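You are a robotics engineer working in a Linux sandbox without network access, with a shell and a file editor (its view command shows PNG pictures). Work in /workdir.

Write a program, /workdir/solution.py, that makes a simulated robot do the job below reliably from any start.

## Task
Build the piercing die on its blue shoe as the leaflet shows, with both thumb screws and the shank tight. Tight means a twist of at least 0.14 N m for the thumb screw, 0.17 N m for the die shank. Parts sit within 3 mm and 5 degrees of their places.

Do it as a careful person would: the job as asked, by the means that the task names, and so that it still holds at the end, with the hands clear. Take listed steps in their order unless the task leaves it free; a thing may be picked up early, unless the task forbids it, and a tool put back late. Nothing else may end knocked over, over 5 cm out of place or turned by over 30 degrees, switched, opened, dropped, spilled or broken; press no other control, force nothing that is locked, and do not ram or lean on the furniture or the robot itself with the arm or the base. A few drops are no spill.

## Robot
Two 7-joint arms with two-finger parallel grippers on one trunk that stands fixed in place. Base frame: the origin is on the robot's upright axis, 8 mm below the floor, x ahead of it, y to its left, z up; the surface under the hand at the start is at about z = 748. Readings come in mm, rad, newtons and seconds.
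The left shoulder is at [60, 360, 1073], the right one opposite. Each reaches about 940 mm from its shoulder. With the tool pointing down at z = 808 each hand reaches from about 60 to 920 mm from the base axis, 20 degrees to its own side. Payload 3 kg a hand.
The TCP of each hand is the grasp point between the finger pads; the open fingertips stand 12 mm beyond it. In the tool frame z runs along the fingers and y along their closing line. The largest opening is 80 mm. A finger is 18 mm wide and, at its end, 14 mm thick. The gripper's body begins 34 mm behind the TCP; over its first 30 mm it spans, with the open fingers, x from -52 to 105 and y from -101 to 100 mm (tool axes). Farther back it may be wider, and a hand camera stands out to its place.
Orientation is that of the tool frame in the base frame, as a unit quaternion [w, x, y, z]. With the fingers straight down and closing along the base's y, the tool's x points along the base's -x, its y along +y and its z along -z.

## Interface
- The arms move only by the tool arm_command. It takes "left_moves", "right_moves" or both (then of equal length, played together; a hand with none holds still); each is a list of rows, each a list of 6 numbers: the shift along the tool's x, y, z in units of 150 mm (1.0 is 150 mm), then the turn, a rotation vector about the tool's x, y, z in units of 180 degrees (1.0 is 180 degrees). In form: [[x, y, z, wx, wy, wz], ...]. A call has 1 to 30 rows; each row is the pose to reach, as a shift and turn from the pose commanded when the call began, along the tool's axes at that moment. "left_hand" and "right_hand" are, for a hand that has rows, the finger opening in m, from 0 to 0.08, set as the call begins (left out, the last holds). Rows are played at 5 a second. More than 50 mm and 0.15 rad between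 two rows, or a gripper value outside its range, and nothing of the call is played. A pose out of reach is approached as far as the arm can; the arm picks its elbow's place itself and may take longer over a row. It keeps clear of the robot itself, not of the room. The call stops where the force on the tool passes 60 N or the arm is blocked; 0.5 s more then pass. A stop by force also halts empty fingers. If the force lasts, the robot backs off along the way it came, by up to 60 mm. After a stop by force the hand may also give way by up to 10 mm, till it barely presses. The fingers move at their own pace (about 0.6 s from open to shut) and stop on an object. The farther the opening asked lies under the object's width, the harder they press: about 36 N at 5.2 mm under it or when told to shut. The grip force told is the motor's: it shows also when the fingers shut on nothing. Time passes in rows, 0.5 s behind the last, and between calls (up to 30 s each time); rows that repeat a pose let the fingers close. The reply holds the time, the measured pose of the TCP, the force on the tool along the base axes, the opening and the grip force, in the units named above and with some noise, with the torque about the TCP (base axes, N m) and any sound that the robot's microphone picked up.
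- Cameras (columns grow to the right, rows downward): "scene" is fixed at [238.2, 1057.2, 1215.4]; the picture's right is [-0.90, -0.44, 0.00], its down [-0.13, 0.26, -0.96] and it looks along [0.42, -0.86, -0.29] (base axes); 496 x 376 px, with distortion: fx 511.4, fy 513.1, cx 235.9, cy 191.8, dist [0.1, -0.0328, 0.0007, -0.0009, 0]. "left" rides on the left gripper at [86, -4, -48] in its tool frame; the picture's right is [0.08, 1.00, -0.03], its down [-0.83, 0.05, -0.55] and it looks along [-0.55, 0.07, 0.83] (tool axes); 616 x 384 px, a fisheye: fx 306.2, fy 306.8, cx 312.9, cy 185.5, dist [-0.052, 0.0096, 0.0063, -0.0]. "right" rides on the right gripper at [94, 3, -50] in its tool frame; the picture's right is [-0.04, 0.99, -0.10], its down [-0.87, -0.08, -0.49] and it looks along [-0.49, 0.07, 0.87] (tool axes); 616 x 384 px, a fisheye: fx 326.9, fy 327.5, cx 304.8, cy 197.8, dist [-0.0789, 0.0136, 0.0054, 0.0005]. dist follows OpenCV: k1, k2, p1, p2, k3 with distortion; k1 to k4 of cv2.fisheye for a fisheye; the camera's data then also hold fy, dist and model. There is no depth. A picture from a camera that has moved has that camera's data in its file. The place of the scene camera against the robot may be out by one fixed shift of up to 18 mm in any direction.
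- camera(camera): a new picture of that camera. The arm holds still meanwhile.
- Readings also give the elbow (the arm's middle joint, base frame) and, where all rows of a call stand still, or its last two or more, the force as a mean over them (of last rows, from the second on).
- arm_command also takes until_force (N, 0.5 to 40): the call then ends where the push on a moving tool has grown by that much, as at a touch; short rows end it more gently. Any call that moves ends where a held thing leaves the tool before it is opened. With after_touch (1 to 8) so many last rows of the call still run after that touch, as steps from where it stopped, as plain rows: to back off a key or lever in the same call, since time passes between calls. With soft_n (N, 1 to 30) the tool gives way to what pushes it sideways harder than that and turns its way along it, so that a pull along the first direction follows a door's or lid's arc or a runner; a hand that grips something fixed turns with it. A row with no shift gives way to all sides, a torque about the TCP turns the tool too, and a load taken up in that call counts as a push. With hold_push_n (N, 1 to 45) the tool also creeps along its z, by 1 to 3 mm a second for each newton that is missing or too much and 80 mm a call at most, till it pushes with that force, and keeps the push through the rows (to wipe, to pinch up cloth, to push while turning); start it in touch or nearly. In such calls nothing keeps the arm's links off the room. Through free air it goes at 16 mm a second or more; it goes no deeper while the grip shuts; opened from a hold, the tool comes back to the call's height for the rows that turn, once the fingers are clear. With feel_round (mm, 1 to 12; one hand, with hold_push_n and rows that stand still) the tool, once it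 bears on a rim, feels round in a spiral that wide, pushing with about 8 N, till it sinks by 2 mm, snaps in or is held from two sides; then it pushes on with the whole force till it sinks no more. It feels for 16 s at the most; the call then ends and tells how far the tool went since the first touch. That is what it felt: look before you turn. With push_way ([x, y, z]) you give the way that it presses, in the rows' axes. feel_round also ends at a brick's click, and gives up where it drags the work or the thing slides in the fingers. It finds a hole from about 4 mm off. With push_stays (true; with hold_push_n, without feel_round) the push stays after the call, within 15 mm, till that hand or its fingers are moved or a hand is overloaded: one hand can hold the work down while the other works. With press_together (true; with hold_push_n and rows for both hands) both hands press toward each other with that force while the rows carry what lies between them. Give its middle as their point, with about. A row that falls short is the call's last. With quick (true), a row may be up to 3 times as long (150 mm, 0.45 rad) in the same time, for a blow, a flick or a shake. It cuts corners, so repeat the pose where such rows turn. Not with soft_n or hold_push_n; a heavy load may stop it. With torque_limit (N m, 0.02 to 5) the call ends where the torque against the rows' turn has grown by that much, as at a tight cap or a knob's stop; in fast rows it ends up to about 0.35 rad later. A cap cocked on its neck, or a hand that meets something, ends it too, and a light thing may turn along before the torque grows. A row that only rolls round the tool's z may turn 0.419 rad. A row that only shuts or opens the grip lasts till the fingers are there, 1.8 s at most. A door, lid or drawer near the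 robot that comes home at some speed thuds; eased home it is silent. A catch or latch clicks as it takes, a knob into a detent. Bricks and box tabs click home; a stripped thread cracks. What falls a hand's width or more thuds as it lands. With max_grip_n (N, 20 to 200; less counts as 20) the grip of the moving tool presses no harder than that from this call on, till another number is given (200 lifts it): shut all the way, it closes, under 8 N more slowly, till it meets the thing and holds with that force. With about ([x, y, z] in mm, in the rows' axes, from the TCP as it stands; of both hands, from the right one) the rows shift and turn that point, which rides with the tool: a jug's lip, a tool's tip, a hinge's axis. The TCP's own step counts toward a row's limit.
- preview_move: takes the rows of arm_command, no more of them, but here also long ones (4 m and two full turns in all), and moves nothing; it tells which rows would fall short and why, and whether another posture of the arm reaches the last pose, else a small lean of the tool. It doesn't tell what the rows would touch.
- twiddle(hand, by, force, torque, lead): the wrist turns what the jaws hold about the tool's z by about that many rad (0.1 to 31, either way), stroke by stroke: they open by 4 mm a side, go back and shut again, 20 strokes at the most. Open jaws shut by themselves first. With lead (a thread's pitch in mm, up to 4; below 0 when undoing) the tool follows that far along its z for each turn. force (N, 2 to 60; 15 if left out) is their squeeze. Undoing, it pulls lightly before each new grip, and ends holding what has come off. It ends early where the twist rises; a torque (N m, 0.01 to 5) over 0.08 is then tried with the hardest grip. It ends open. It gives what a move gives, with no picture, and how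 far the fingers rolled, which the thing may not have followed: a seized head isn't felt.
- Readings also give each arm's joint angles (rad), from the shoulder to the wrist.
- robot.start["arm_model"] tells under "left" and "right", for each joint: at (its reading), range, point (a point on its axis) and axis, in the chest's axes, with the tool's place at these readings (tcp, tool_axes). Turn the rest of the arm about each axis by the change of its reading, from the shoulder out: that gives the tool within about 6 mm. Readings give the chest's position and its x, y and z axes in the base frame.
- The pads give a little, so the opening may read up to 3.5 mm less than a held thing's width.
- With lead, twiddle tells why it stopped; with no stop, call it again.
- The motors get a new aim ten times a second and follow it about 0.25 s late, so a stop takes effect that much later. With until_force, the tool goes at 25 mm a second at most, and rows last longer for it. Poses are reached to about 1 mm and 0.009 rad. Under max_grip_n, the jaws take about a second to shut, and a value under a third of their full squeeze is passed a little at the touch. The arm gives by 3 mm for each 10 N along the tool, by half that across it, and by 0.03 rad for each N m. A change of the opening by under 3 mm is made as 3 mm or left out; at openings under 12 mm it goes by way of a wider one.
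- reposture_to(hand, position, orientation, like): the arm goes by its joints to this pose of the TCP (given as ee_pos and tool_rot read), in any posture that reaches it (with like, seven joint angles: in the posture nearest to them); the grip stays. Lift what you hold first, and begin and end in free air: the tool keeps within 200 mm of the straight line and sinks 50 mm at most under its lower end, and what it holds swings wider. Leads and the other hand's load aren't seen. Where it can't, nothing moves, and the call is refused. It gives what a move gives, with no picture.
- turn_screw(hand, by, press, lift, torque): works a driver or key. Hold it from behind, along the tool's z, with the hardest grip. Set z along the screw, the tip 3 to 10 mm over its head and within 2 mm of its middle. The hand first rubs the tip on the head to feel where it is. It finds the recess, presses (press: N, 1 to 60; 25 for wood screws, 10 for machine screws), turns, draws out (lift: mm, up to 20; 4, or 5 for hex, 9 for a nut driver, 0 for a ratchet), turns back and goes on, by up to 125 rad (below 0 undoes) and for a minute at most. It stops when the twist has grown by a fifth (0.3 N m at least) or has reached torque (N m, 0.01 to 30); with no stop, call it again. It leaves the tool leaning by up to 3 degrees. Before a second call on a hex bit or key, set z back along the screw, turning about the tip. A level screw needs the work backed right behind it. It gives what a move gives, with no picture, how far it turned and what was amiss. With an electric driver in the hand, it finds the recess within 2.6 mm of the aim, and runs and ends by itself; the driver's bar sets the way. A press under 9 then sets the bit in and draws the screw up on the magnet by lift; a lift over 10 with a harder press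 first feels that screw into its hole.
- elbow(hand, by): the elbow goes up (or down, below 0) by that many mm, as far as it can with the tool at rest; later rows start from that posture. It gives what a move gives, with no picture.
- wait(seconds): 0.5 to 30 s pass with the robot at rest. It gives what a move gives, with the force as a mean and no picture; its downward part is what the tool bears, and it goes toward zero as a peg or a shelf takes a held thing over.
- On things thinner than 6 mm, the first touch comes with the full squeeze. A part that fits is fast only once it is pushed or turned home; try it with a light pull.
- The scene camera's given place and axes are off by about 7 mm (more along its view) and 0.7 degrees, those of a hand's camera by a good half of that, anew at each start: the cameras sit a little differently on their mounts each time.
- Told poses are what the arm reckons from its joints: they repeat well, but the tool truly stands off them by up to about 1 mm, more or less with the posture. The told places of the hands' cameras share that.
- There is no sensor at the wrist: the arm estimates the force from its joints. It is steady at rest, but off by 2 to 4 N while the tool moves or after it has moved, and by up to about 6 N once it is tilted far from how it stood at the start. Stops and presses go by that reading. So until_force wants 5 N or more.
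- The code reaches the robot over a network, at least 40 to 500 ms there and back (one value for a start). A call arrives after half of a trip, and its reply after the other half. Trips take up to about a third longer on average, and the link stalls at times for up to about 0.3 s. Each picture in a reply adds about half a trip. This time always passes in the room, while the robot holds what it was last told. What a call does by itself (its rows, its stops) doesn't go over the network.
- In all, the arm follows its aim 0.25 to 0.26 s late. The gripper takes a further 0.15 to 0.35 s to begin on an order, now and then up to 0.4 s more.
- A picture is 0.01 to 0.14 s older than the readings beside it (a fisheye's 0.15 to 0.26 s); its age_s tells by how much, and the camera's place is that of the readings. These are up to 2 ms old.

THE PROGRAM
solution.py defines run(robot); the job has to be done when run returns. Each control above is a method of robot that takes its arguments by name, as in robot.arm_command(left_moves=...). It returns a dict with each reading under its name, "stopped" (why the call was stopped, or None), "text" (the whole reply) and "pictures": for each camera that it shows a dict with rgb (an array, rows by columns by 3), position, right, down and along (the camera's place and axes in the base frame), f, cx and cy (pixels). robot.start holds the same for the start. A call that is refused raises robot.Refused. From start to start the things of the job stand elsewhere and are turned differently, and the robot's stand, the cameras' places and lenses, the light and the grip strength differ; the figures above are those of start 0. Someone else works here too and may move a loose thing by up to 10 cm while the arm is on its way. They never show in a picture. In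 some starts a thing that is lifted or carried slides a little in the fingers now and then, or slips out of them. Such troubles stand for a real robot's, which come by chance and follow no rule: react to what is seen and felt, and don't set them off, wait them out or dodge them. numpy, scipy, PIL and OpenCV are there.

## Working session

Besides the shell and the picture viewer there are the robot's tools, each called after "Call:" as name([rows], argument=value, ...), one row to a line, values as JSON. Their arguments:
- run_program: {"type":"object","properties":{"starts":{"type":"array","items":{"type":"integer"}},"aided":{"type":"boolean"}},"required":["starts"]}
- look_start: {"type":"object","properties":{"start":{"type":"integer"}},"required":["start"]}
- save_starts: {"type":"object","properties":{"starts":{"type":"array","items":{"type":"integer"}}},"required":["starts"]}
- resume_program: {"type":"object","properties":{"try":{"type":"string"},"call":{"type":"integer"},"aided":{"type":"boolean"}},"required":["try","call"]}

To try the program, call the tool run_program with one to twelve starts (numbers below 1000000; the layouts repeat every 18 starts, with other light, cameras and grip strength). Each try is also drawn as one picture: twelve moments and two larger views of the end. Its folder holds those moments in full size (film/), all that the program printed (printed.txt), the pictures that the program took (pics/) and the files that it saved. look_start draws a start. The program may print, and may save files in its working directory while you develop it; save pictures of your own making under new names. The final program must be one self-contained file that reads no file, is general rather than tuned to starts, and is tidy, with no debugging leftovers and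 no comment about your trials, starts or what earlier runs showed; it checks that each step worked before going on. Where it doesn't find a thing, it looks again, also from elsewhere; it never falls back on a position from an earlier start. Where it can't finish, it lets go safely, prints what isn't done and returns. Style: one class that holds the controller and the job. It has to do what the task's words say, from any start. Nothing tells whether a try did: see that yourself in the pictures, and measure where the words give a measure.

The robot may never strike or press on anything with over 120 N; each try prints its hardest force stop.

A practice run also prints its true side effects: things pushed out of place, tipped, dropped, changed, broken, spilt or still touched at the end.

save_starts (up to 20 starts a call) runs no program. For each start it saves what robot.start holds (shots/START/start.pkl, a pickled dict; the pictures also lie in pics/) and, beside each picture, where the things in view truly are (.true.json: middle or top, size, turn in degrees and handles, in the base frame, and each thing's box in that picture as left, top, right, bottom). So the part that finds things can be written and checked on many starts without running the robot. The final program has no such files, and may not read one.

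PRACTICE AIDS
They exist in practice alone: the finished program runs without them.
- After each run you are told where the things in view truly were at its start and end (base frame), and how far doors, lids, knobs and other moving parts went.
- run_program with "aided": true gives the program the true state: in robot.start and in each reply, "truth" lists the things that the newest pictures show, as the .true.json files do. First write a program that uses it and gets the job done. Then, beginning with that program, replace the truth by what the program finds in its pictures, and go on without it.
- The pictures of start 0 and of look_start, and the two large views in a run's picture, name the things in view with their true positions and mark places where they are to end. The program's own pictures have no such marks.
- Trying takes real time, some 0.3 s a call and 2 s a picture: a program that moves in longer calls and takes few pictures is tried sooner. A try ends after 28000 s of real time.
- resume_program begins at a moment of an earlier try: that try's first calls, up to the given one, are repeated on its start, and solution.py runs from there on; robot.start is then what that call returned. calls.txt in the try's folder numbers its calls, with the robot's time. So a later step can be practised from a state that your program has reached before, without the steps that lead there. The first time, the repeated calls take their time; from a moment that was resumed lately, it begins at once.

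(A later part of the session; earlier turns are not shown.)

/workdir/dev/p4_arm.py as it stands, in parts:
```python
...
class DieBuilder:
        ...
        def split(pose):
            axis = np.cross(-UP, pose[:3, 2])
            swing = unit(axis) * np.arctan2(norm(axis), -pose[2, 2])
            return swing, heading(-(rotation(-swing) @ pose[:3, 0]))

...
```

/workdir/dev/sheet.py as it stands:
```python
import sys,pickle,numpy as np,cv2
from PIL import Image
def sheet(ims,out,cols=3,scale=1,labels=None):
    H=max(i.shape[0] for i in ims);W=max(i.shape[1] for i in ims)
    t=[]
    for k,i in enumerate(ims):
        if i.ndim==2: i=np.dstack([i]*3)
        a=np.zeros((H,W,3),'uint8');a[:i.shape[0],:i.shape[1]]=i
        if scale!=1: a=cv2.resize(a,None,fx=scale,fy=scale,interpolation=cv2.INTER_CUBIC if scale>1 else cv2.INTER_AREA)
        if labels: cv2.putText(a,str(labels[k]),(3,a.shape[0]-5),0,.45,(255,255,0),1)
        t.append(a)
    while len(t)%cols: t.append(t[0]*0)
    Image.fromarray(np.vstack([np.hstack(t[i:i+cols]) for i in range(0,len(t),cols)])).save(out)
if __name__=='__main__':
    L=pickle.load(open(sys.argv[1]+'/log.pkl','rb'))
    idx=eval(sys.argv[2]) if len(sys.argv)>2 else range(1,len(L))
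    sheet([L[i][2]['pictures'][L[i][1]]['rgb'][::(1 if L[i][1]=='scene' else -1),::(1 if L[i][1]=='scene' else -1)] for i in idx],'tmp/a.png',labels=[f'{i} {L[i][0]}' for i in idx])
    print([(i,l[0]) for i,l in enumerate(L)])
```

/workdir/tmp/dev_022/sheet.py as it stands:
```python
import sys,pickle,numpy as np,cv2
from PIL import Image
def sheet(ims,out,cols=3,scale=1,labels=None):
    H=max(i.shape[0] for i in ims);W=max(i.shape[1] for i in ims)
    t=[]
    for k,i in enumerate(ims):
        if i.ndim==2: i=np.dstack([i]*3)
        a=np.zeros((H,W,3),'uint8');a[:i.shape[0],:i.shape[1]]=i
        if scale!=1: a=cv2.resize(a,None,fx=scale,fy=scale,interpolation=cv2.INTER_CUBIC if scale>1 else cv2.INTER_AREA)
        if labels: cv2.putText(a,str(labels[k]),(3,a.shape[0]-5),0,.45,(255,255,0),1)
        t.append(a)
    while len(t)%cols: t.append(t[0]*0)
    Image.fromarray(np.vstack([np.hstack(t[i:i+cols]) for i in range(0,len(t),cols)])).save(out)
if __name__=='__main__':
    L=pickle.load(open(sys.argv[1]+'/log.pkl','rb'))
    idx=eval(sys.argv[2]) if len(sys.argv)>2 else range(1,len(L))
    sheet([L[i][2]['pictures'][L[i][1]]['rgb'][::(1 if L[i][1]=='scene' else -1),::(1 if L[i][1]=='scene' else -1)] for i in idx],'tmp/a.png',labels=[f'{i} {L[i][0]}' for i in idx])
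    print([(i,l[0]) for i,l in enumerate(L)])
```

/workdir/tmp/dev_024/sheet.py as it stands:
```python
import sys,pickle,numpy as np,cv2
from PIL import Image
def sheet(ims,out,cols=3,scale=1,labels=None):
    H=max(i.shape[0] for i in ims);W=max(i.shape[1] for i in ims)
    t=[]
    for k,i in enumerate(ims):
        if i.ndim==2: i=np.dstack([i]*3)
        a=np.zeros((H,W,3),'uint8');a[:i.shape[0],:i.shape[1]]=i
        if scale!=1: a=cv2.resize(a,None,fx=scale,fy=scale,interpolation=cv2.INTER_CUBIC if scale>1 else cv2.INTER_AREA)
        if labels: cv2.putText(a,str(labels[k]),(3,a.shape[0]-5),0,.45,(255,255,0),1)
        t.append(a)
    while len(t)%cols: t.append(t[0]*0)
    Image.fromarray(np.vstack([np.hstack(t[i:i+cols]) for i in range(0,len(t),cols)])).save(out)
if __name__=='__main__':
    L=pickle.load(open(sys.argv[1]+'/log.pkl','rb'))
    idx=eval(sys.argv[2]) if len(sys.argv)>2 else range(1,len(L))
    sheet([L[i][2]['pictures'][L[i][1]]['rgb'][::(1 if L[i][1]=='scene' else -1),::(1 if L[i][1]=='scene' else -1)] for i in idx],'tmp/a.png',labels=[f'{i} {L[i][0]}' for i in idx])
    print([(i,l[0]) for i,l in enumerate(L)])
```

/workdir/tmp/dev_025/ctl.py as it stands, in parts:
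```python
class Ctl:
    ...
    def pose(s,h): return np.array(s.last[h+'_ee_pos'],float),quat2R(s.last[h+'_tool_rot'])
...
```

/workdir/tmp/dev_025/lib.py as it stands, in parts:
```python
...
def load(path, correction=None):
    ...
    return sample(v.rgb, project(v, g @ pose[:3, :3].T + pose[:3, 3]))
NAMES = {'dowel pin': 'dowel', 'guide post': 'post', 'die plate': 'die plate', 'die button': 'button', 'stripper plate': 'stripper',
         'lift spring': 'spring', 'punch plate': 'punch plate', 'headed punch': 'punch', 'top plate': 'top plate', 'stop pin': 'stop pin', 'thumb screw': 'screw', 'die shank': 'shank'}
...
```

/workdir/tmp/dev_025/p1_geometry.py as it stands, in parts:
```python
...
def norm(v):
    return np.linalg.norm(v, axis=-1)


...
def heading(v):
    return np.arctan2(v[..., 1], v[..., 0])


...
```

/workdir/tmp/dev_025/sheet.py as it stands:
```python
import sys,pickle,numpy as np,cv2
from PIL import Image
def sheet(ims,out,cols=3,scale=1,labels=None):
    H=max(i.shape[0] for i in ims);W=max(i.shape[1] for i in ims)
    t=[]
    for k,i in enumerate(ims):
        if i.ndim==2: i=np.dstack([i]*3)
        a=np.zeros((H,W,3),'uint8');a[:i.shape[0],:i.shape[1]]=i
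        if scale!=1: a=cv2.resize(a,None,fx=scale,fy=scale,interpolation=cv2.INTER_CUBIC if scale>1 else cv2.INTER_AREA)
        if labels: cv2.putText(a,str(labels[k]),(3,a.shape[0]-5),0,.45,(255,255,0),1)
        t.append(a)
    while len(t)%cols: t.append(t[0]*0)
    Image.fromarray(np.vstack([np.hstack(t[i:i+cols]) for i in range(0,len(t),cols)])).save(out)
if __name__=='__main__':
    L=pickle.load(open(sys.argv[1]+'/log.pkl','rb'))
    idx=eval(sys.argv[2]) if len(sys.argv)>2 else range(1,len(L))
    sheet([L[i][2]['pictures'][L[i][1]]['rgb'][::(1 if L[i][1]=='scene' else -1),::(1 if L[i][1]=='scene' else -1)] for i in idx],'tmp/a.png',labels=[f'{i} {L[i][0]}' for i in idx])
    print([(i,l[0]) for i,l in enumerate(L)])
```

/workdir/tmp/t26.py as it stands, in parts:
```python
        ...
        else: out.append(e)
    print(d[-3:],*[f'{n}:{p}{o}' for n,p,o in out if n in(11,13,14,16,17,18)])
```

```bash
cd /workdir/runs/027_start1011 && grep camera calls.txt | awk '{printf "%s:%s ", $1,$2}'; echo; ls pics/*.png | tr '\n' ' ' | sed 's/pics\///g'; cat /workdir/tmp/pv.py; cat pics/408_left.json | head -c 900
```

```text
6:8.7 9:12.0 12:16.1 15:19.4 21:29.0 24:32.3 27:36.5 30:39.8 33:49.0 36:57.2 39:62.2 42:67.1 45:73.7 48:78.1 56:98.9 60:101.0 64:103.3 68:105.5 72:107.9 76:110.2 90:157.3 93:161.2 96:167.2 99:171.3 102:177.0 105:180.7 108:185.1 111:188.9 114:202.7 117:206.5 120:210.2 135:246.7 138:250.4 141:254.4 158:290.9 161:294.4 164:298.6 178:326.3 181:330.3 184:335.4 198:369.9 201:373.4 204:377.7 218:405.9 221:409.8 235:437.2 238:440.7 252:468.3 255:471.7 269:499.6 272:503.0 286:530.4 289:533.9 303:561.0 306:565.2 311:580.6 314:585.6 317:589.6 320:594.1 323:598.1 326:601.9 330:612.1 333:615.8 336:620.4 339:624.8 345:639.0 348:643.9 351:648.3 354:653.7 357:658.2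 360:662.0 364:671.9 367:676.3 370:680.9 373:685.3 379:699.6 382:704.6 385:708.6 388:713.0 391:716.8 394:720.5 398:730.5 401:734.8 404:739.4 407:743.8 413:758.0 416:763.0 419:767.0 422:771.5 425:775.4 428:779.3 432:789.2 435:793.5 438:798.1 441:802.4 447:817.0 450:821.9 453:826.0 456:830.4 459:834.3 462:838.0 466:847.9 469:852.4 472:857.0 475:861.2 481:875.9 484:880.9 487:884.9 490:889.4 493:893.2 496:897.0 500:907.2 503:911.5 506:916.1 509:920.3 515:934.8 518:939.9 521:943.9 524:948.4 527:952.2 530:956.0 534:966.1 537:970.4 540:975.0 543:979.2 549:993.7 552:998.6 555:1002.6 558:1007.1 561:1011.0 564:1014.8 568:1024.6 571:1028.9 574:1033.3 577:1037.6 
000_left.png 000_right.png 000_scene.png 007_left.png 011_left.png 014_left.png 018_left.png 026_right.png 029_right.png 033_right.png 036_right.png 040_right.png 045_right.png 048_right.png 052_right.png 057_right.png 060_right.png 072_left.png 076_left.png 080_left.png 085_left.png 089_left.png 094_left.png 112_right.png 116_right.png 119_right.png 123_right.png 126_right.png 130_right.png 133_right.png 136_right.png 140_right.png 143_right.png 147_right.png 165_right.png 168_right.png 171_right.png 191_right.png 194_right.png 197_right.png 213_right.png 216_right.png 219_right.png 235_right.png 238_right.png 241_right.png 256_right.png 260_right.png 275_right.png 278_right.png 293_right.png 296_right.png 311_right.png 314_right.png 329_right.png 333_right.png 347_right.png 351_right.png 356_left.png 359_left.png 362_left.png 366_left.png 369_left.png 372_left.png 376_left.png 379_left.png 382_left.png 385_left.png 392_left.png 395_left.png 398_left.png 401_left.png 404_left.png 408_left.png 412_left.png 415_left.png 418_left.png 421_left.png 428_left.png 431_left.png 434_left.png 437_left.png 440_left.png 443_left.png 447_left.png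 450_left.png 454_left.png 457_left.png 463_left.png 466_left.png 469_left.png 472_left.png 476_left.png 479_left.png 483_left.png 486_left.png 489_left.png 492_left.png 499_left.png 502_left.png 505_left.png 508_left.png 511_left.png 514_left.png 518_left.png 521_left.png 524_left.png 528_left.png 534_left.png 537_left.png 540_left.png 543_left.png 546_left.png 549_left.png 554_left.png 557_left.png 560_left.png 563_left.png 569_left.png 572_left.png 575_left.png 578_left.png 581_left.png 585_left.png 589_left.png 592_left.png 595_left.png 598_left.png 604_left.png 607_left.png 610_left.png 614_left.png 617_left.png 620_left.png 624_left.png 627_left.png 630_left.png 633_left.png import sys; sys.path.insert(0,'/workdir/dev')
import pickle, cv2, glob, numpy as np
from sheet import sheet
# pv.py RUN n1 n2 ... : the pictures at or just after those calls
ims=[]
for a in sys.argv[1:]:
    if '_' in a: d=a; fs=sorted(glob.glob(f'/workdir/runs/{d}/v/*.pkl')); continue
    f=next((f for f in fs if int(f[-8:-4])>=int(a)), fs[-1])
    v=pickle.load(open(f,'rb'))[0]; im=cv2.imdecode(v['rgb'],1); im=(255*(im/255.)**0.75).astype('uint8')
    cv2.putText(im,d[-3:]+':'+f[-8:-4],(5,20),0,0.6,(255,0,0),2); ims.append(im)
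c=3 if len(ims)>4 else 2
while len(ims)%c: ims.append(0*ims[0])
cv2.imwrite('/workdir/tmp/pv.png',np.vstack([np.hstack(ims[i:i+c]) for i in range(0,len(ims),c)])[...,::-1])
{"position": [504.4, 72.3, 1051.7], "right": [0.5309, -0.8471, 0.0265], "down": [-0.8206, -0.506, 0.2656], "along": [-0.2116, -0.1628, -0.9637], "f": 321.8, "cx": 289.5, "cy": 182.7, "fy": 322.3, "dist": [-0.0616, -0.0005, 0.0067, -0.001], "model": "fisheye", "age_s": 0.17}
```

```bash
cd /workdir && cat > tmp/pp.py <<'E'
import sys, cv2, glob, numpy as np
ims=[]
for a in sys.argv[1:]:
    if 'start' in a: d=a; fs=sorted(glob.glob(f'/workdir/runs/{d}/pics/*.png'), key=lambda f:int(f.split('/')[-1].split('_')[0])); continue
    f=next((f for f in fs if int(f.split('/')[-1].split('_')[0])>=int(a)), fs[-1])
    im=cv2.imread(f); im=(255*(im/255.)**0.75).astype('uint8')
    cv2.putText(im,f.split('/')[-1],(5,20),0,0.6,(0,0,255),2); ims.append(im)
c=3 if len(ims)>4 else 2
while len(ims)%c: ims.append(0*ims[0])
cv2.imwrite('/workdir/tmp/pv.png',np.vstack([np.hstack(ims[i:i+c]) for i in range(0,len(ims),c)]))
E
python tmp/pp.py 027_start1011 072 347 351 356 359 362 366 369 372
```

```text
(no output)
```

View /workdir/tmp/pv.png

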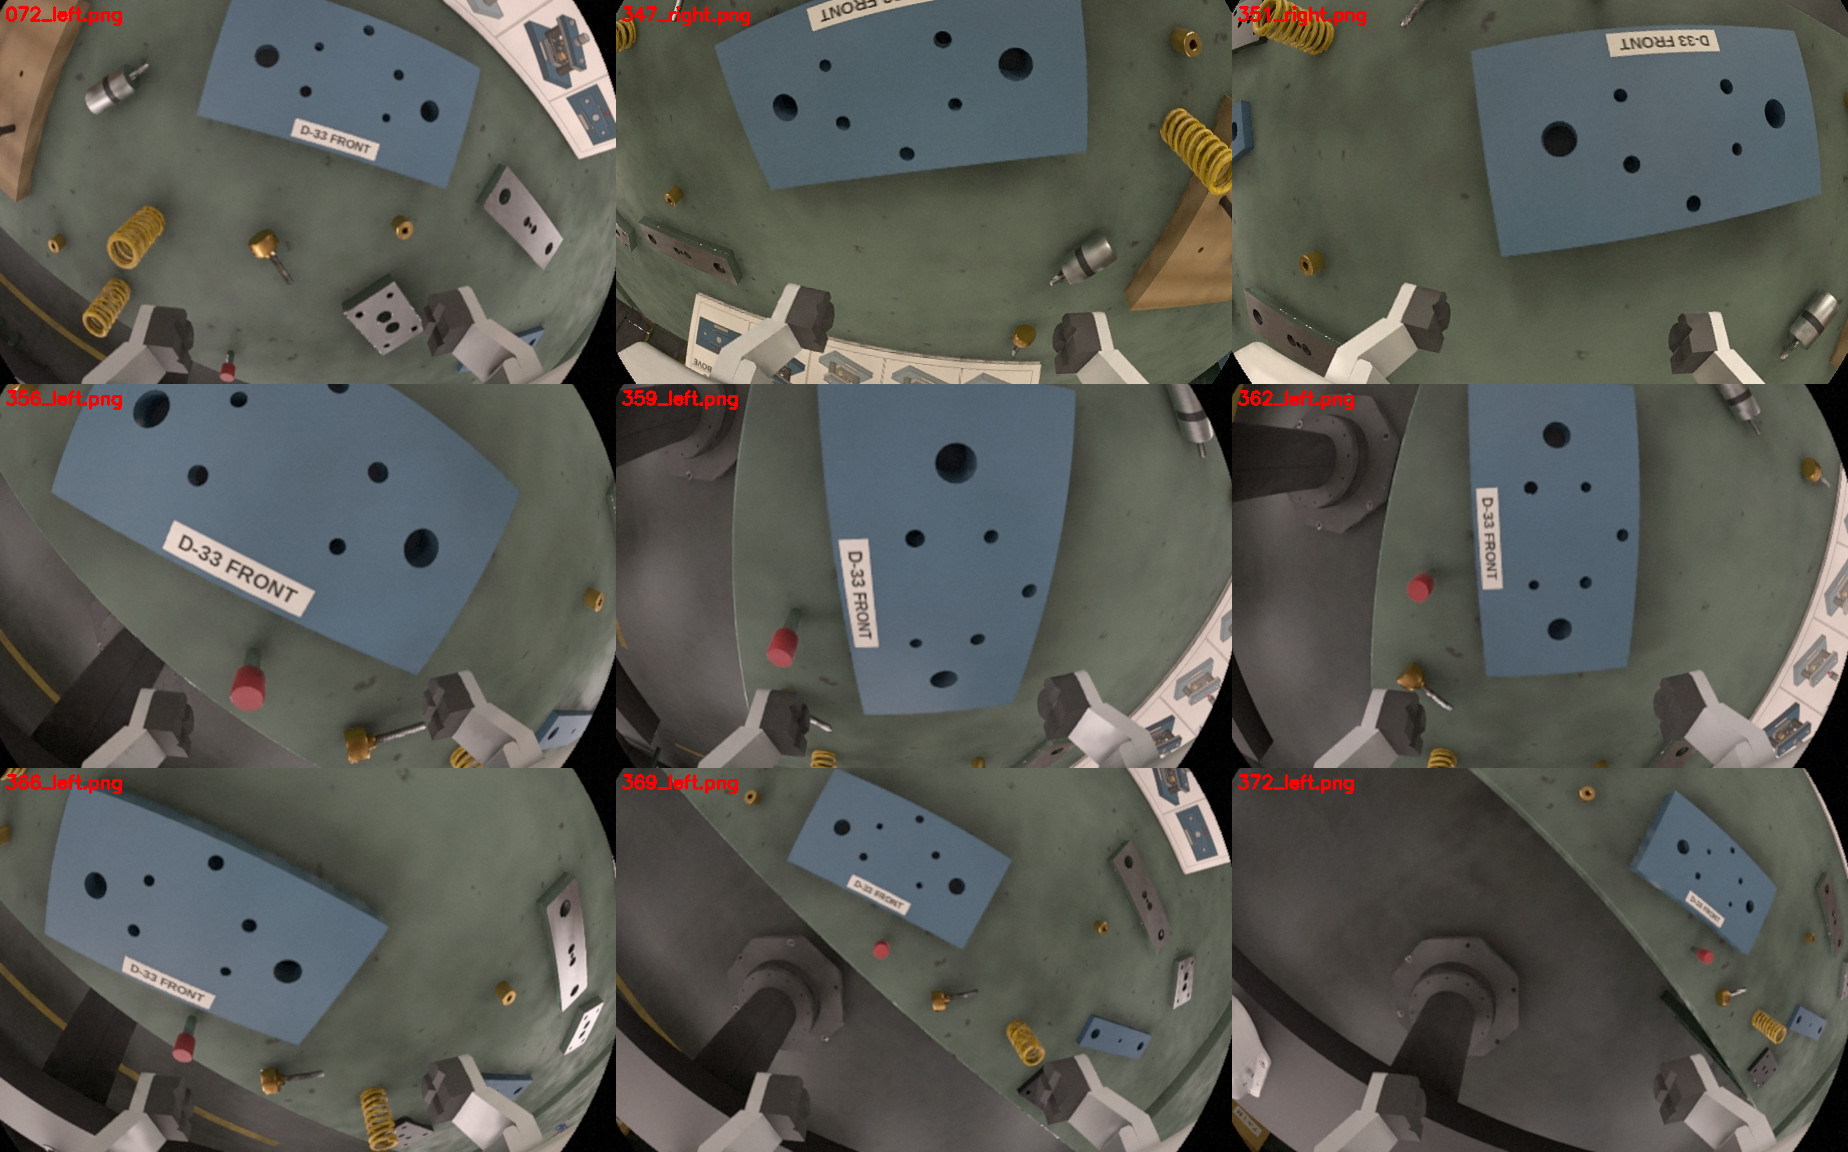

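```bash
cd /workdir/runs/027_start1011 && sed -n 30,92p calls.txt | tr '\n' ';'; ls; cat pics/000_left.json; echo; cat pics/000_right.json; for n in 072 076 080 085 089 094; do cat pics/${n}_left.json | cut -c1-160; echo; done; cd /workdir; python tmp/pp.py 027_start1011 072 076 080 085 089 094 040 045 048
```

```text
30 39.8 s camera;31 44.4 s preview_move;32 48.6 s arm_command;33 49.0 s camera;34 49.9 s preview_move;35 56.8 s arm_command;36 57.2 s camera;37 58.1 s preview_move;38 61.8 s arm_command;39 62.2 s camera;40 63.0 s preview_move;41 66.7 s arm_command;42 67.1 s camera;43 68.0 s preview_move;44 73.3 s arm_command;45 73.7 s camera;46 74.5 s preview_move;47 77.7 s arm_command;48 78.1 s camera;49 79.0 s preview_move;50 85.9 s arm_command;51 87.2 s arm_command;52 88.3 s arm_command;53 90.8 s reposture_to;54 91.3 s preview_move;55 98.4 s arm_command;56 98.9 s camera;57 99.8 s preview_move;58 100.2 s preview_move;59 100.7 s preview_move;60 101.0 s camera;61 102.0 s preview_move;62 102.5 s preview_move;63 103.0 s preview_move;64 103.3 s camera;65 104.3 s preview_move;66 104.7 s preview_move;67 105.2 s preview_move;68 105.5 s camera;69 106.6 s preview_move;70 107.0 s preview_move;71 107.5 s preview_move;72 107.9 s camera;73 108.9 s preview_move;74 109.4 s preview_move;75 109.8 s preview_move;76 110.2 s camera;77 114.4 s preview_move;78 114.9 s preview_move;79 117.2 s arm_command;80 121.7 s reposture_to;81 122.1 s preview_move;82 127.8 s arm_command;83 129.6 s arm_command;84 132.5 s arm_command;85 134.2 s arm_command;86 135.9 s arm_command;87 137.4 s arm_command;88 151.8 s preview_move;89 156.9 s arm_command;90 157.3 s camera;91 157.9 s preview_move;92 160.9 s arm_command;calls.txt
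film
film.png
pics
printed.txt
solution.py
{"position": [551.0, 222.9, 1095.7], "right": [0.028, 0.9989, 0.0368], "down": [0.8613, -0.0428, 0.5064], "along": [0.5074, 0.0175, -0.8615], "f": 321.8, "cx": 289.5, "cy": 182.7, "fy": 322.3, "dist": [-0.0616, -0.0005, 0.0067, -0.001], "model": "fisheye", "age_s": 0.16}
{"position": [560.4, -235.5, 1078.3], "right": [-0.0465, 0.9929, -0.1095], "down": [0.8273, 0.0997, 0.5528], "along": [0.5598, -0.065, -0.8261], "f": 329.4, "cx": 307.8, "cy": 182.0, "fy": 330.0, "dist": [-0.065, 0.0114, 0.0071, 0.0004], "model": "fisheye", "age_s": 0.232}{"position": [781.5, -116.9, 973.4], "right": [0.3088, -0.9507, 0.0294], "down": [-0.9196, -0.2906, 0.2644], "along": [-0.2428, -0.1088, -0.964], "f": 321.8, "c

{"position": [781.5, -116.9, 973.4], "right": [0.3088, -0.9507, 0.0294], "down": [-0.9196, -0.2906, 0.2644], "along": [-0.2428, -0.1088, -0.964], "f": 321.8, "c

{"position": [781.5, -116.9, 973.4], "right": [0.3088, -0.9507, 0.0294], "down": [-0.9196, -0.2906, 0.2644], "along": [-0.2428, -0.1088, -0.964], "f": 321.8, "c

{"position": [781.5, -116.9, 973.4], "right": [0.3088, -0.9507, 0.0294], "down": [-0.9196, -0.2906, 0.2644], "along": [-0.2428, -0.1088, -0.964], "f": 321.8, "c

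{"position": [781.5, -116.9, 973.4], "right": [0.3088, -0.9507, 0.0294], "down": [-0.9196, -0.2906, 0.2644], "along": [-0.2428, -0.1088, -0.964], "f": 321.8, "c

{"position": [781.5, -116.9, 973.4], "right": [0.3088, -0.9507, 0.0294], "down": [-0.9196, -0.2906, 0.2644], "along": [-0.2428, -0.1088, -0.964], "f": 321.8, "c
```

View /workdir/tmp/pv.png

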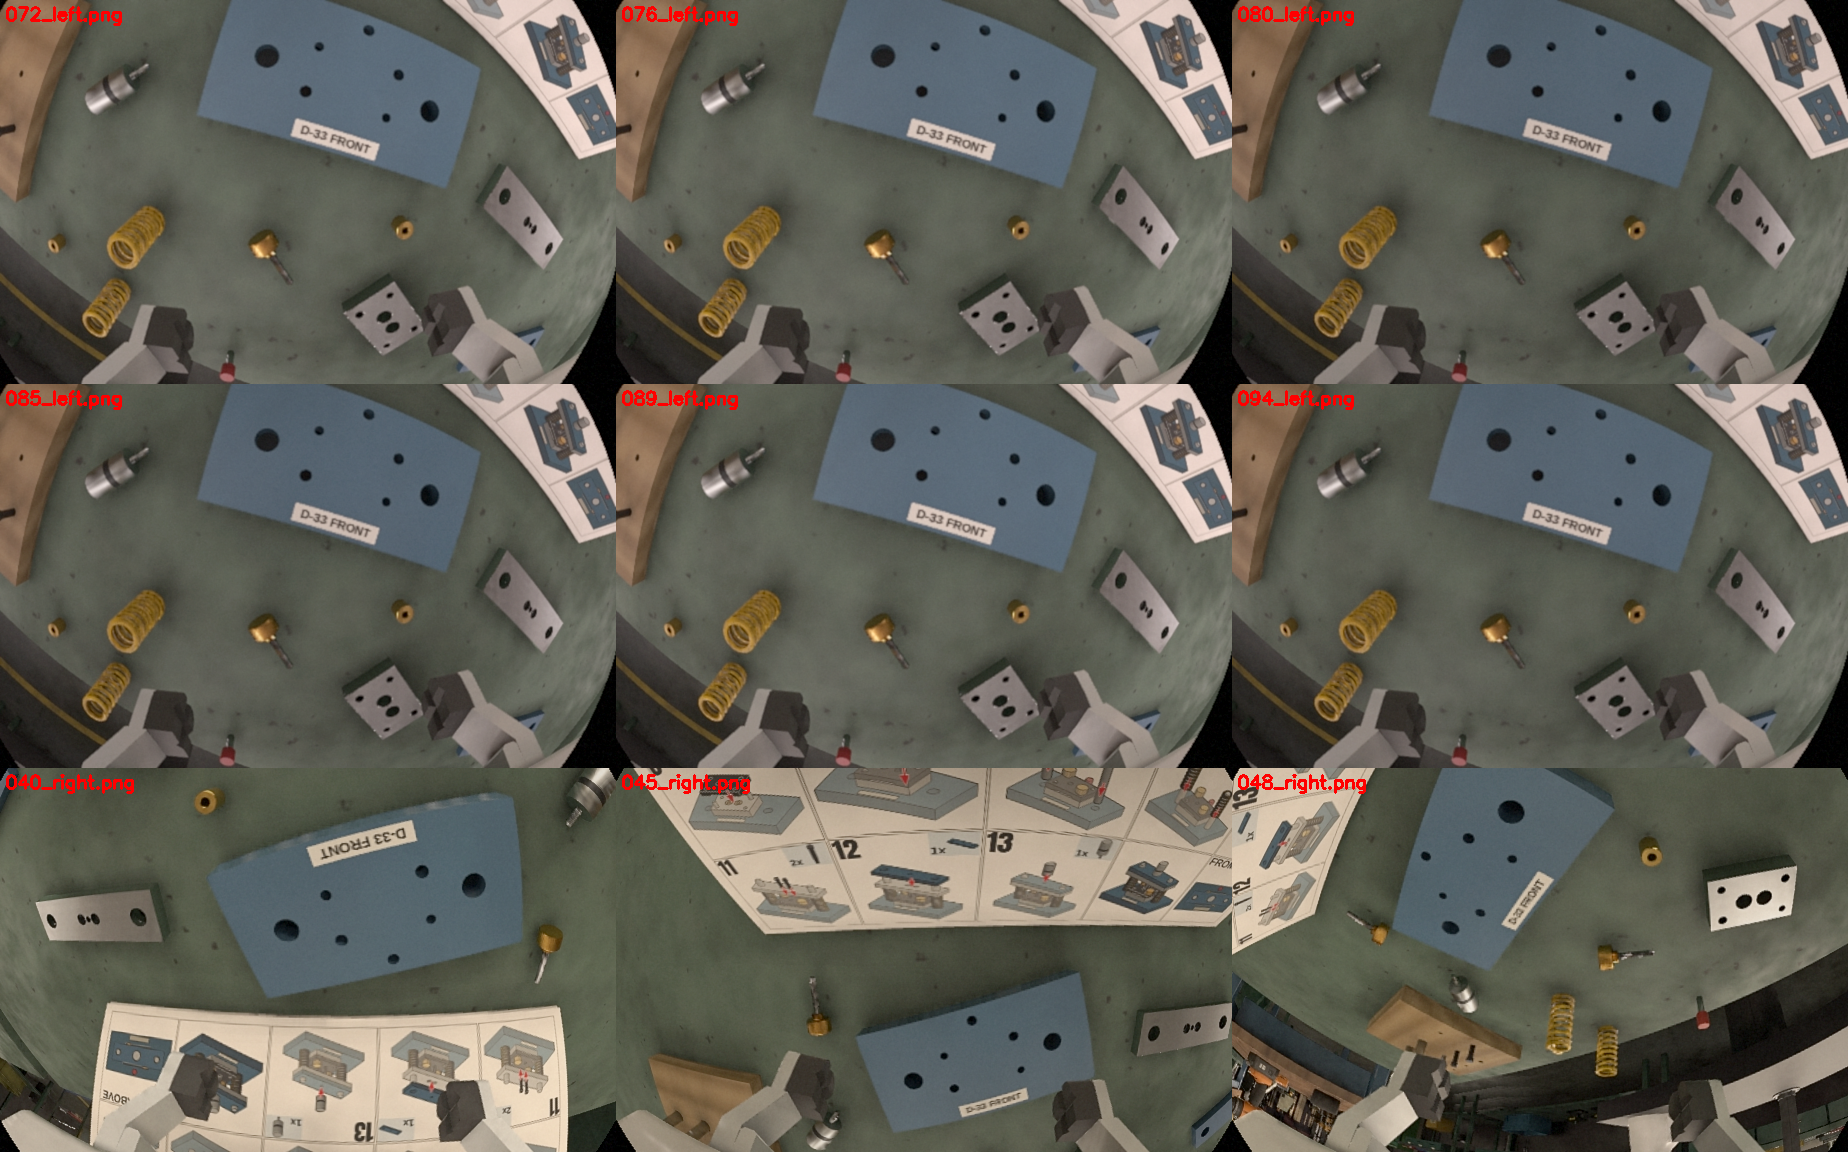

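```bash
cd /workdir && cat tmp/t27.py; ls runs | tail -40 | tr '\n' ' '; echo; for d in runs/02[567]_*; do python - $d <<'E'
import sys
c=[l.split()[-1] for l in open(sys.argv[1]+'/calls.txt') if l.split()]
print(sys.argv[1], sum(a=='preview_move' and b!='arm_command' for a,b in zip(c,c[1:])), c.count('reposture_to'), end=' | ')
E
done; echo; cat dev/t_job.py; cat lgr; df -h . | tail -1
```

```text
exec(open('/workdir/dev/lib.py').read())
for d in sys.argv[1:]:
    out=[]
    for f in sorted(glob.glob(d+'/v/*.pkl'))[-45:]:
        v,st,T=pickle.load(open(f,'rb'))
        n=sum(s.part is not None for s in st['seats'])
        if n<17 or not T: continue
        c0=st['shoe'].pose[:3,3]; R=st['shoe'].pose[:3,:3]
        get=lambda *N:[np.array(t['centre']) for t in T if t['name'] in N and norm((t['centre']-c0)[:2])<150]
        lo=get('die shoe','die plate','stripper plate')
        for k in ('thumb screw','dowel pin'):
            if len(get(k))==2: lo+=get(k)
        hi=get('punch plate','top plate',*(['die shank'] if n==18 else []))
        if len(get('headed punch'))==2: hi+=get('headed punch')
        if len(lo)<2 or len(hi)<2: continue
        e=(n,np.mean(lo,0)[:2].round(0).tolist(),((np.mean(hi,0)-np.mean(lo,0))@R)[:2].round(1).tolist())
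        if out and out[-1][0]==n and norm(np.subtract(out[-1][1],e[1]))<3 and norm(np.subtract(out[-1][2],e[2]))<.5: out[-1]=e
        else: out.append(e)
    print(d[-3:],*[f'{n}:{o}' for n,p,o in out])
022_start204 022_start206 022_start207 022_start209 023_start202 024_start216 024_start217 024_start219 024_start220 024_start221 024_start222 024_start223 024_start233 025_start234 025_start237 025_start239 025_start242 025_start243 025_start244 025_start245 025_start246 025_start247 026_start248 026_start249 026_start250 026_start254 026_start256 026_start257 026_start264 026_start265 026_start270 027_start1008 027_start1009 027_start1010 027_start1011 027_start1012 027_start1013 027_start1014 027_start1015 027_start1016 
runs/025_start234 0 1 | runs/025_start237 0 2 | runs/025_start239 0 1 | runs/025_start242 0 0 | runs/025_start243 0 0 | runs/025_start244 0 1 | runs/025_start245 1 0 | runs/025_start246 0 1 | runs/025_start247 0 0 | runs/026_start248 0 1 | runs/026_start249 0 1 | runs/026_start250 0 1 | runs/026_start254 0 1 | runs/026_start256 0 1 | runs/026_start257 0 1 | runs/026_start264 0 2 | runs/026_start265 0 1 | runs/026_start270 0 0 | runs/027_start1008 0 2 | runs/027_start1009 0 1 | runs/027_start1010 0 0 | runs/027_start1011 16 2 | runs/027_start1012 0 1 | runs/027_start1013 0 0 | runs/027_start1014 0 1 | runs/027_start1015 0 2 | runs/027_start1016 0 0 | 
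def run(robot):
    b = DieBuilder(Spy(robot))
    try:
        b.run()
    except Exception:
        b.note(traceback.format_exc())
LAST = 99
#!/bin/sh
# lgr run_start from to [exclude] : log lines between two call numbers
awk -v a=$2 -v b=$3 '{n=substr($1,2)+0; if(n>=a&&n<=b) print}' /workdir/runs/$1/log.txt | grep -v " cand \|stage\|UNREACH${4:+\\|$4}" | sed 's/ r[0-9]*\]/]/; s/  */ /g; s/np.float64//g; s/\([0-9]\.[0-9][0-9]\)[0-9]*/\1/g' | cut -c1-${W:-170}
/dev/vda        252G  9.9G   72G  13% /
```

```bash
cd /workdir && ls runs/027_start1016/pics/*.png | sed 's/.*pics\///' | sort -n | tail -45 | tr '\n' ' '; tail -130 runs/027_start1016/calls.txt | awk '{printf "%s:%s ", $1, substr($4,1,3)}'
```

```text
831_left.png 834_left.png 843_left.png 850_left.png 861_left.png 864_left.png 867_left.png 870_left.png 873_left.png 883_left.png 892_left.png 906_right.png 909_right.png 912_right.png 915_right.png 918_right.png 926_right.png 932_right.png 937_left.png 940_left.png 943_left.png 958_left.png 961_left.png 965_left.png 968_left.png 971_left.png 980_left.png 986_left.png 989_left.png 992_left.png 1008_left.png 1011_left.png 1012_left.png 1017_right.png 1020_right.png 1032_right.png 1035_right.png 1046_right.png 1049_right.png 1060_right.png 1063_right.png 1076_left.png 1079_left.png 1082_left.png 1085_left.png 890:pre 891:arm 892:cam 893:pre 894:arm 895:cam 896:pre 897:arm 898:arm 899:cam 900:pre 901:arm 902:cam 903:pre 904:arm 905:cam 906:arm 907:arm 908:arm 909:arm 910:arm 911:arm 912:pre 913:arm 914:cam 915:arm 916:arm 917:arm 918:arm 919:arm 920:cam 921:pre 922:arm 923:cam 924:pre 925:arm 926:cam 927:pre 928:arm 929:arm 930:arm 931:arm 932:twi 933:arm 934:twi 935:arm 936:twi 937:arm 938:arm 939:pre 940:arm 941:cam 942:pre 943:arm 944:cam 945:cam 946:pre 947:arm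 948:pre 949:arm 950:cam 951:pre 952:arm 953:cam 954:pre 955:arm 956:arm 957:arm 958:arm 959:arm 960:arm 961:arm 962:pre 963:arm 964:cam 965:pre 966:arm 967:cam 968:pre 969:arm 970:arm 971:arm 972:arm 973:arm 974:arm 975:arm 976:pre 977:arm 978:cam 979:pre 980:arm 981:cam 982:pre 983:arm 984:arm 985:arm 986:arm 987:arm 988:arm 989:arm 990:pre 991:arm 992:cam 993:pre 994:arm 995:cam 996:pre 997:arm 998:pre 999:arm 1000:arm 1001:arm 1002:arm 1003:arm 1004:arm 1005:arm 1006:pre 1007:arm 1008:cam 1009:pre 1010:arm 1011:cam 1012:pre 1013:arm 1014:cam 1015:pre 1016:arm 1017:cam 1018:pre 1019:arm 
```

```bash
cd /workdir && cat > tmp/t28.py <<'E'
exec(open('/workdir/dev/lib.py').read())
for d in sys.argv[1:]:
    out=[]
    for f in sorted(glob.glob(d+'/v/*.pkl'))[-90:]:
        v,st,T=pickle.load(open(f,'rb'))
        n=sum(s.part is not None for s in st['seats'])
        if n<11 or not T: continue
        c0=st['shoe'].pose[:3,3]
        get=lambda *N:[t for t in T if t['name'] in N and norm((t['centre']-c0)[:2])<100]
        lo=get('die shoe','die plate'); p=get('guide post')
        if not lo or len(p)<2: continue
        key=[k for k in lo[0] if 'turn' in k or 'yaw' in k][0]
        w=lambda a:(a+90)%180-90
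        h=np.degrees(heading(np.subtract(p[0]['centre'],p[1]['centre'])))
        hi=get('punch plate','top plate')
        e=(n,round(w(h-lo[0][key]),1),[round(w(t[key]-lo[0][key]),1) for t in hi if t['centre'][2]<c0[2]+95])
        if out and out[-1][0]==n and abs(out[-1][1]-e[1])<.5: out[-1]=e
        else: out.append(e)
    print(d[-3:],*[f'{n}:{p}{o}'.replace(' ','') for n,p,o in out])
print(T[0])
E
python tmp/t28.py runs/02[456]_*
```

```text
216 11:-0.1[] 12:-0.1[] 13:-0.1[] 14:-0.6[-1.0] 15:-0.6[0.0] 16:-0.6[0.0] 17:-0.5[-1.0,-1.0] 17:-1.1[-1.0,-2.0] 17:-0.1[-1.0,-1.0]
217 11:0.1[] 12:0.1[] 13:0.6[] 14:0.6[1.0] 15:0.6[1.0] 16:0.6[1.0] 17:0.6[1.0,1.0] 18:0.6[0.0,0.0] 18:1.6[2.0,2.0] 18:0.0[0.0,0.0]
219 11:0.0[] 12:-0.5[] 13:-0.5[] 14:-0.5[0.0] 15:-0.5[0.0] 16:-0.5[0.0] 17:-0.5[0.0,-1.0] 18:-0.5[0.0,0.0] 18:0.6[1.0,1.0] 18:-1.0[-1.0,-1.0]
220 11:-0.1[] 12:-0.1[] 13:0.0[] 14:0.0[0.0] 15:0.0[0.0] 16:-0.4[0.0] 17:-0.4[0.0,0.0] 18:-0.4[0.0,0.0] 18:-1.1[-1.0,-1.0] 18:0.3[0.0,0.0]
221
222 11:0.5[] 11:0.0[] 12:0.0[] 13:0.5[] 14:0.5[0.0] 15:0.5[1.0] 16:0.5[1.0] 17:0.5[0.0,0.0] 18:0.5[0.0,0.0] 18:-0.5[-1.0,-1.0] 18:0.0[0.0,0.0] 18:1.0[1.0,1.0] 18:0.0[0.0,0.0] 18:0.5[0.0,0.0]
223 11:0.2[] 12:0.2[] 13:-0.1[] 14:-0.1[0.0] 15:-0.1[0.0] 16:-0.1[0.0] 17:-0.1[0.0,0.0] 18:0.6[1.0,1.0]
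233 11:-0.3[] 12:-0.3[] 13:-0.3[] 14:-0.3[0.0] 15:-0.3[0.0] 16:-0.3[0.0] 17:-0.3[0.0,0.0] 18:-0.5[-1.0,-1.0] 18:-1.0[-2.0,-1.0] 18:-0.5[-1.0,-1.0]
234 12:0.1[] 13:0.6[] 12:0.6[] 13:0.6[] 14:0.1[0.0] 15:0.1[0.0] 16:0.1[0.0] 16:0.6[0.0] 17:0.1[0.0,0.0] 18:0.1[0.0,0.0] 18:0.6[1.0,1.0] 18:-0.5[-1.0,-1.0]
237 11:1.0[] 12:1.0[] 13:1.0[] 14:0.5[0.0] 15:0.5[0.0] 16:0.5[0.0] 17:0.5[0.0,0.0] 18:0.5[0.0,0.0] 18:1.0[1.0,1.0] 18:0.5[1.0,1.0] 18:0.0[0.0,0.0]
239 11:-0.4[] 12:-0.4[] 13:-0.4[] 14:-0.4[0.0] 15:-0.4[0.0] 16:-0.4[0.0] 17:-0.4[0.0,0.0] 18:-0.4[0.0,0.0] 18:0.6[1.0,1.0] 18:1.1[1.0,1.0] 18:0.6[1.0,1.0]
242 11:-0.0[] 12:-0.3[] 13:-0.3[] 14:-0.3[0.0] 15:-0.3[0.0] 16:-0.0[0.0] 17:-0.3[0.0,0.0] 18:-0.3[0.0,-1.0] 18:0.4[1.0,1.0] 18:0.9[1.0,1.0]
243 11:0.1[] 12:0.1[] 13:0.1[] 14:0.1[0.0] 15:-0.4[0.0] 16:-0.4[0.0] 17:-0.4[0.0,0.0] 18:-0.4[0.0,0.0] 18:0.1[0.0,0.0] 18:-0.9[-2.0,-2.0] 18:-0.4[0.0,0.0] 18:0.1[0.0,1.0]
244 11:0.1[] 12:0.1[] 13:-0.0[] 14:-0.5[-1.0] 15:-0.5[-1.0] 16:-0.5[-1.0] 17:-0.3[-1.0,-1.0] 18:-0.3[-1.0,-1.0] 18:0.4[1.0,0.0] 18:-0.3[0.0,0.0] 18:0.4[0.0,0.0]
245 11:0.7[] 12:0.3[] 13:0.3[] 14:0.3[0.0] 15:0.3[0.0] 16:0.3[0.0] 17:0.0[0.0,0.0] 18:0.3[0.0,0.0] 18:-0.4[0.0,0.0] 18:0.3[0.0,0.0] 18:-0.4[-1.0,-1.0] 18:0.3[0.0,0.0]
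246 11:-1.1[] 12:-1.1[] 13:-1.1[] 14:-1.1[-1.0] 15:-0.7[-1.0] 16:-0.7[-1.0] 17:-1.1[-1.0,-1.0] 18:-1.3[-2.0,-2.0] 18:-1.2[-1.0,-2.0]
247 11:-0.5[] 12:-0.5[] 13:-0.5[] 14:-0.5[-1.0] 15:-0.5[-1.0] 16:-0.9[-1.0] 17:-0.9[-1.0,-1.0] 18:-0.9[-1.0,-1.0] 18:-0.9[-2.0,-2.0]
248 11:-0.5[] 12:-0.5[] 13:-0.5[] 14:0.0[0.0] 15:0.0[0.0] 15:-0.5[0.0] 16:0.0[0.0] 16:-0.5[0.0] 17:-0.5[0.0,0.0] 18:-0.5[0.0,0.0] 18:0.3[1.0,1.0]
249 11:-0.4[] 12:-0.4[] 13:-0.4[] 14:-0.4[0.0] 15:-0.4[0.0] 16:-0.4[0.0] 17:-0.4[0.0,0.0] 18:0.6[1.0,1.0]
250 11:0.2[] 12:0.2[] 13:0.2[] 14:0.2[0.0] 15:0.2[0.0] 16:0.2[0.0] 17:0.2[0.0,0.0] 18:0.7[1.0,1.0]
254 11:0.3[] 12:0.3[] 13:0.8[] 14:0.8[1.0] 15:0.7[1.0] 16:0.7[1.0] 17:0.7[1.0,1.0] 18:0.8[1.0,1.0] 18:0.1[0.0,1.0]
256 11:-0.1[] 12:-0.1[] 13:-0.1[] 14:-0.1[0.0] 15:-0.1[0.0] 16:-0.1[0.0] 17:-0.1[0.0,0.0] 18:-0.5[-1.0,-1.0] 18:1.0[2.0,2.0] 18:-0.5[0.0,0.0] 18:-0.1[0.0,0.0]
257 11:0.0[] 12:0.0[] 13:-0.5[] 14:-0.5[0.0] 15:-0.1[0.0] 16:-0.5[0.0] 17:-0.1[0.0,0.0] 18:0.0[0.0,0.0]
264 11:-0.1[] 12:-0.1[] 13:-0.1[] 14:-0.1[0.0] 15:0.3[0.0] 16:-0.1[0.0] 17:-0.1[0.0,0.0] 18:0.3[0.0,0.0] 18:0.4[1.0,1.0] 18:-0.1[1.0,1.0]
265 11:0.2[] 12:0.1[] 13:0.1[] 14:0.2[0.0] 15:0.2[0.0] 16:0.1[0.0] 17:-0.3[0.0,-1.0] 18:-0.4[0.0,0.0] 18:0.3[1.0,1.0] 18:-0.4[-1.0,-1.0] 18:-1.3[-2.0,-2.0] 18:-0.7[-2.0,-2.0] 18:-1.3[-2.0,-2.0]
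270 11:0.0[] 12:0.0[] 13:0.5[] 14:0.5[0.0] 15:0.5[0.0] 16:0.5[0.0] 17:0.5[0.0,0.0] 18:0.2[0.0,0.0] 18:1.1[2.0,2.0] 18:0.0[0.0,0.0] 18:0.5[0.0,0.0] 18:0.0[0.0,0.0]
{'name': 'dowel pin', 'centre': [802.0, 18.0, 779.0], 'size': [8.0, 8.0, 40.0], 'yaw': 175.0, 'tilt': 0, 'foot_top_z': [759.0, 799.0]}
```

```bash
cd /workdir && python tmp/pp.py 027_start1016 831 906 937 965 989 1008 1017 1076 1085
```

```text
(no output)
```

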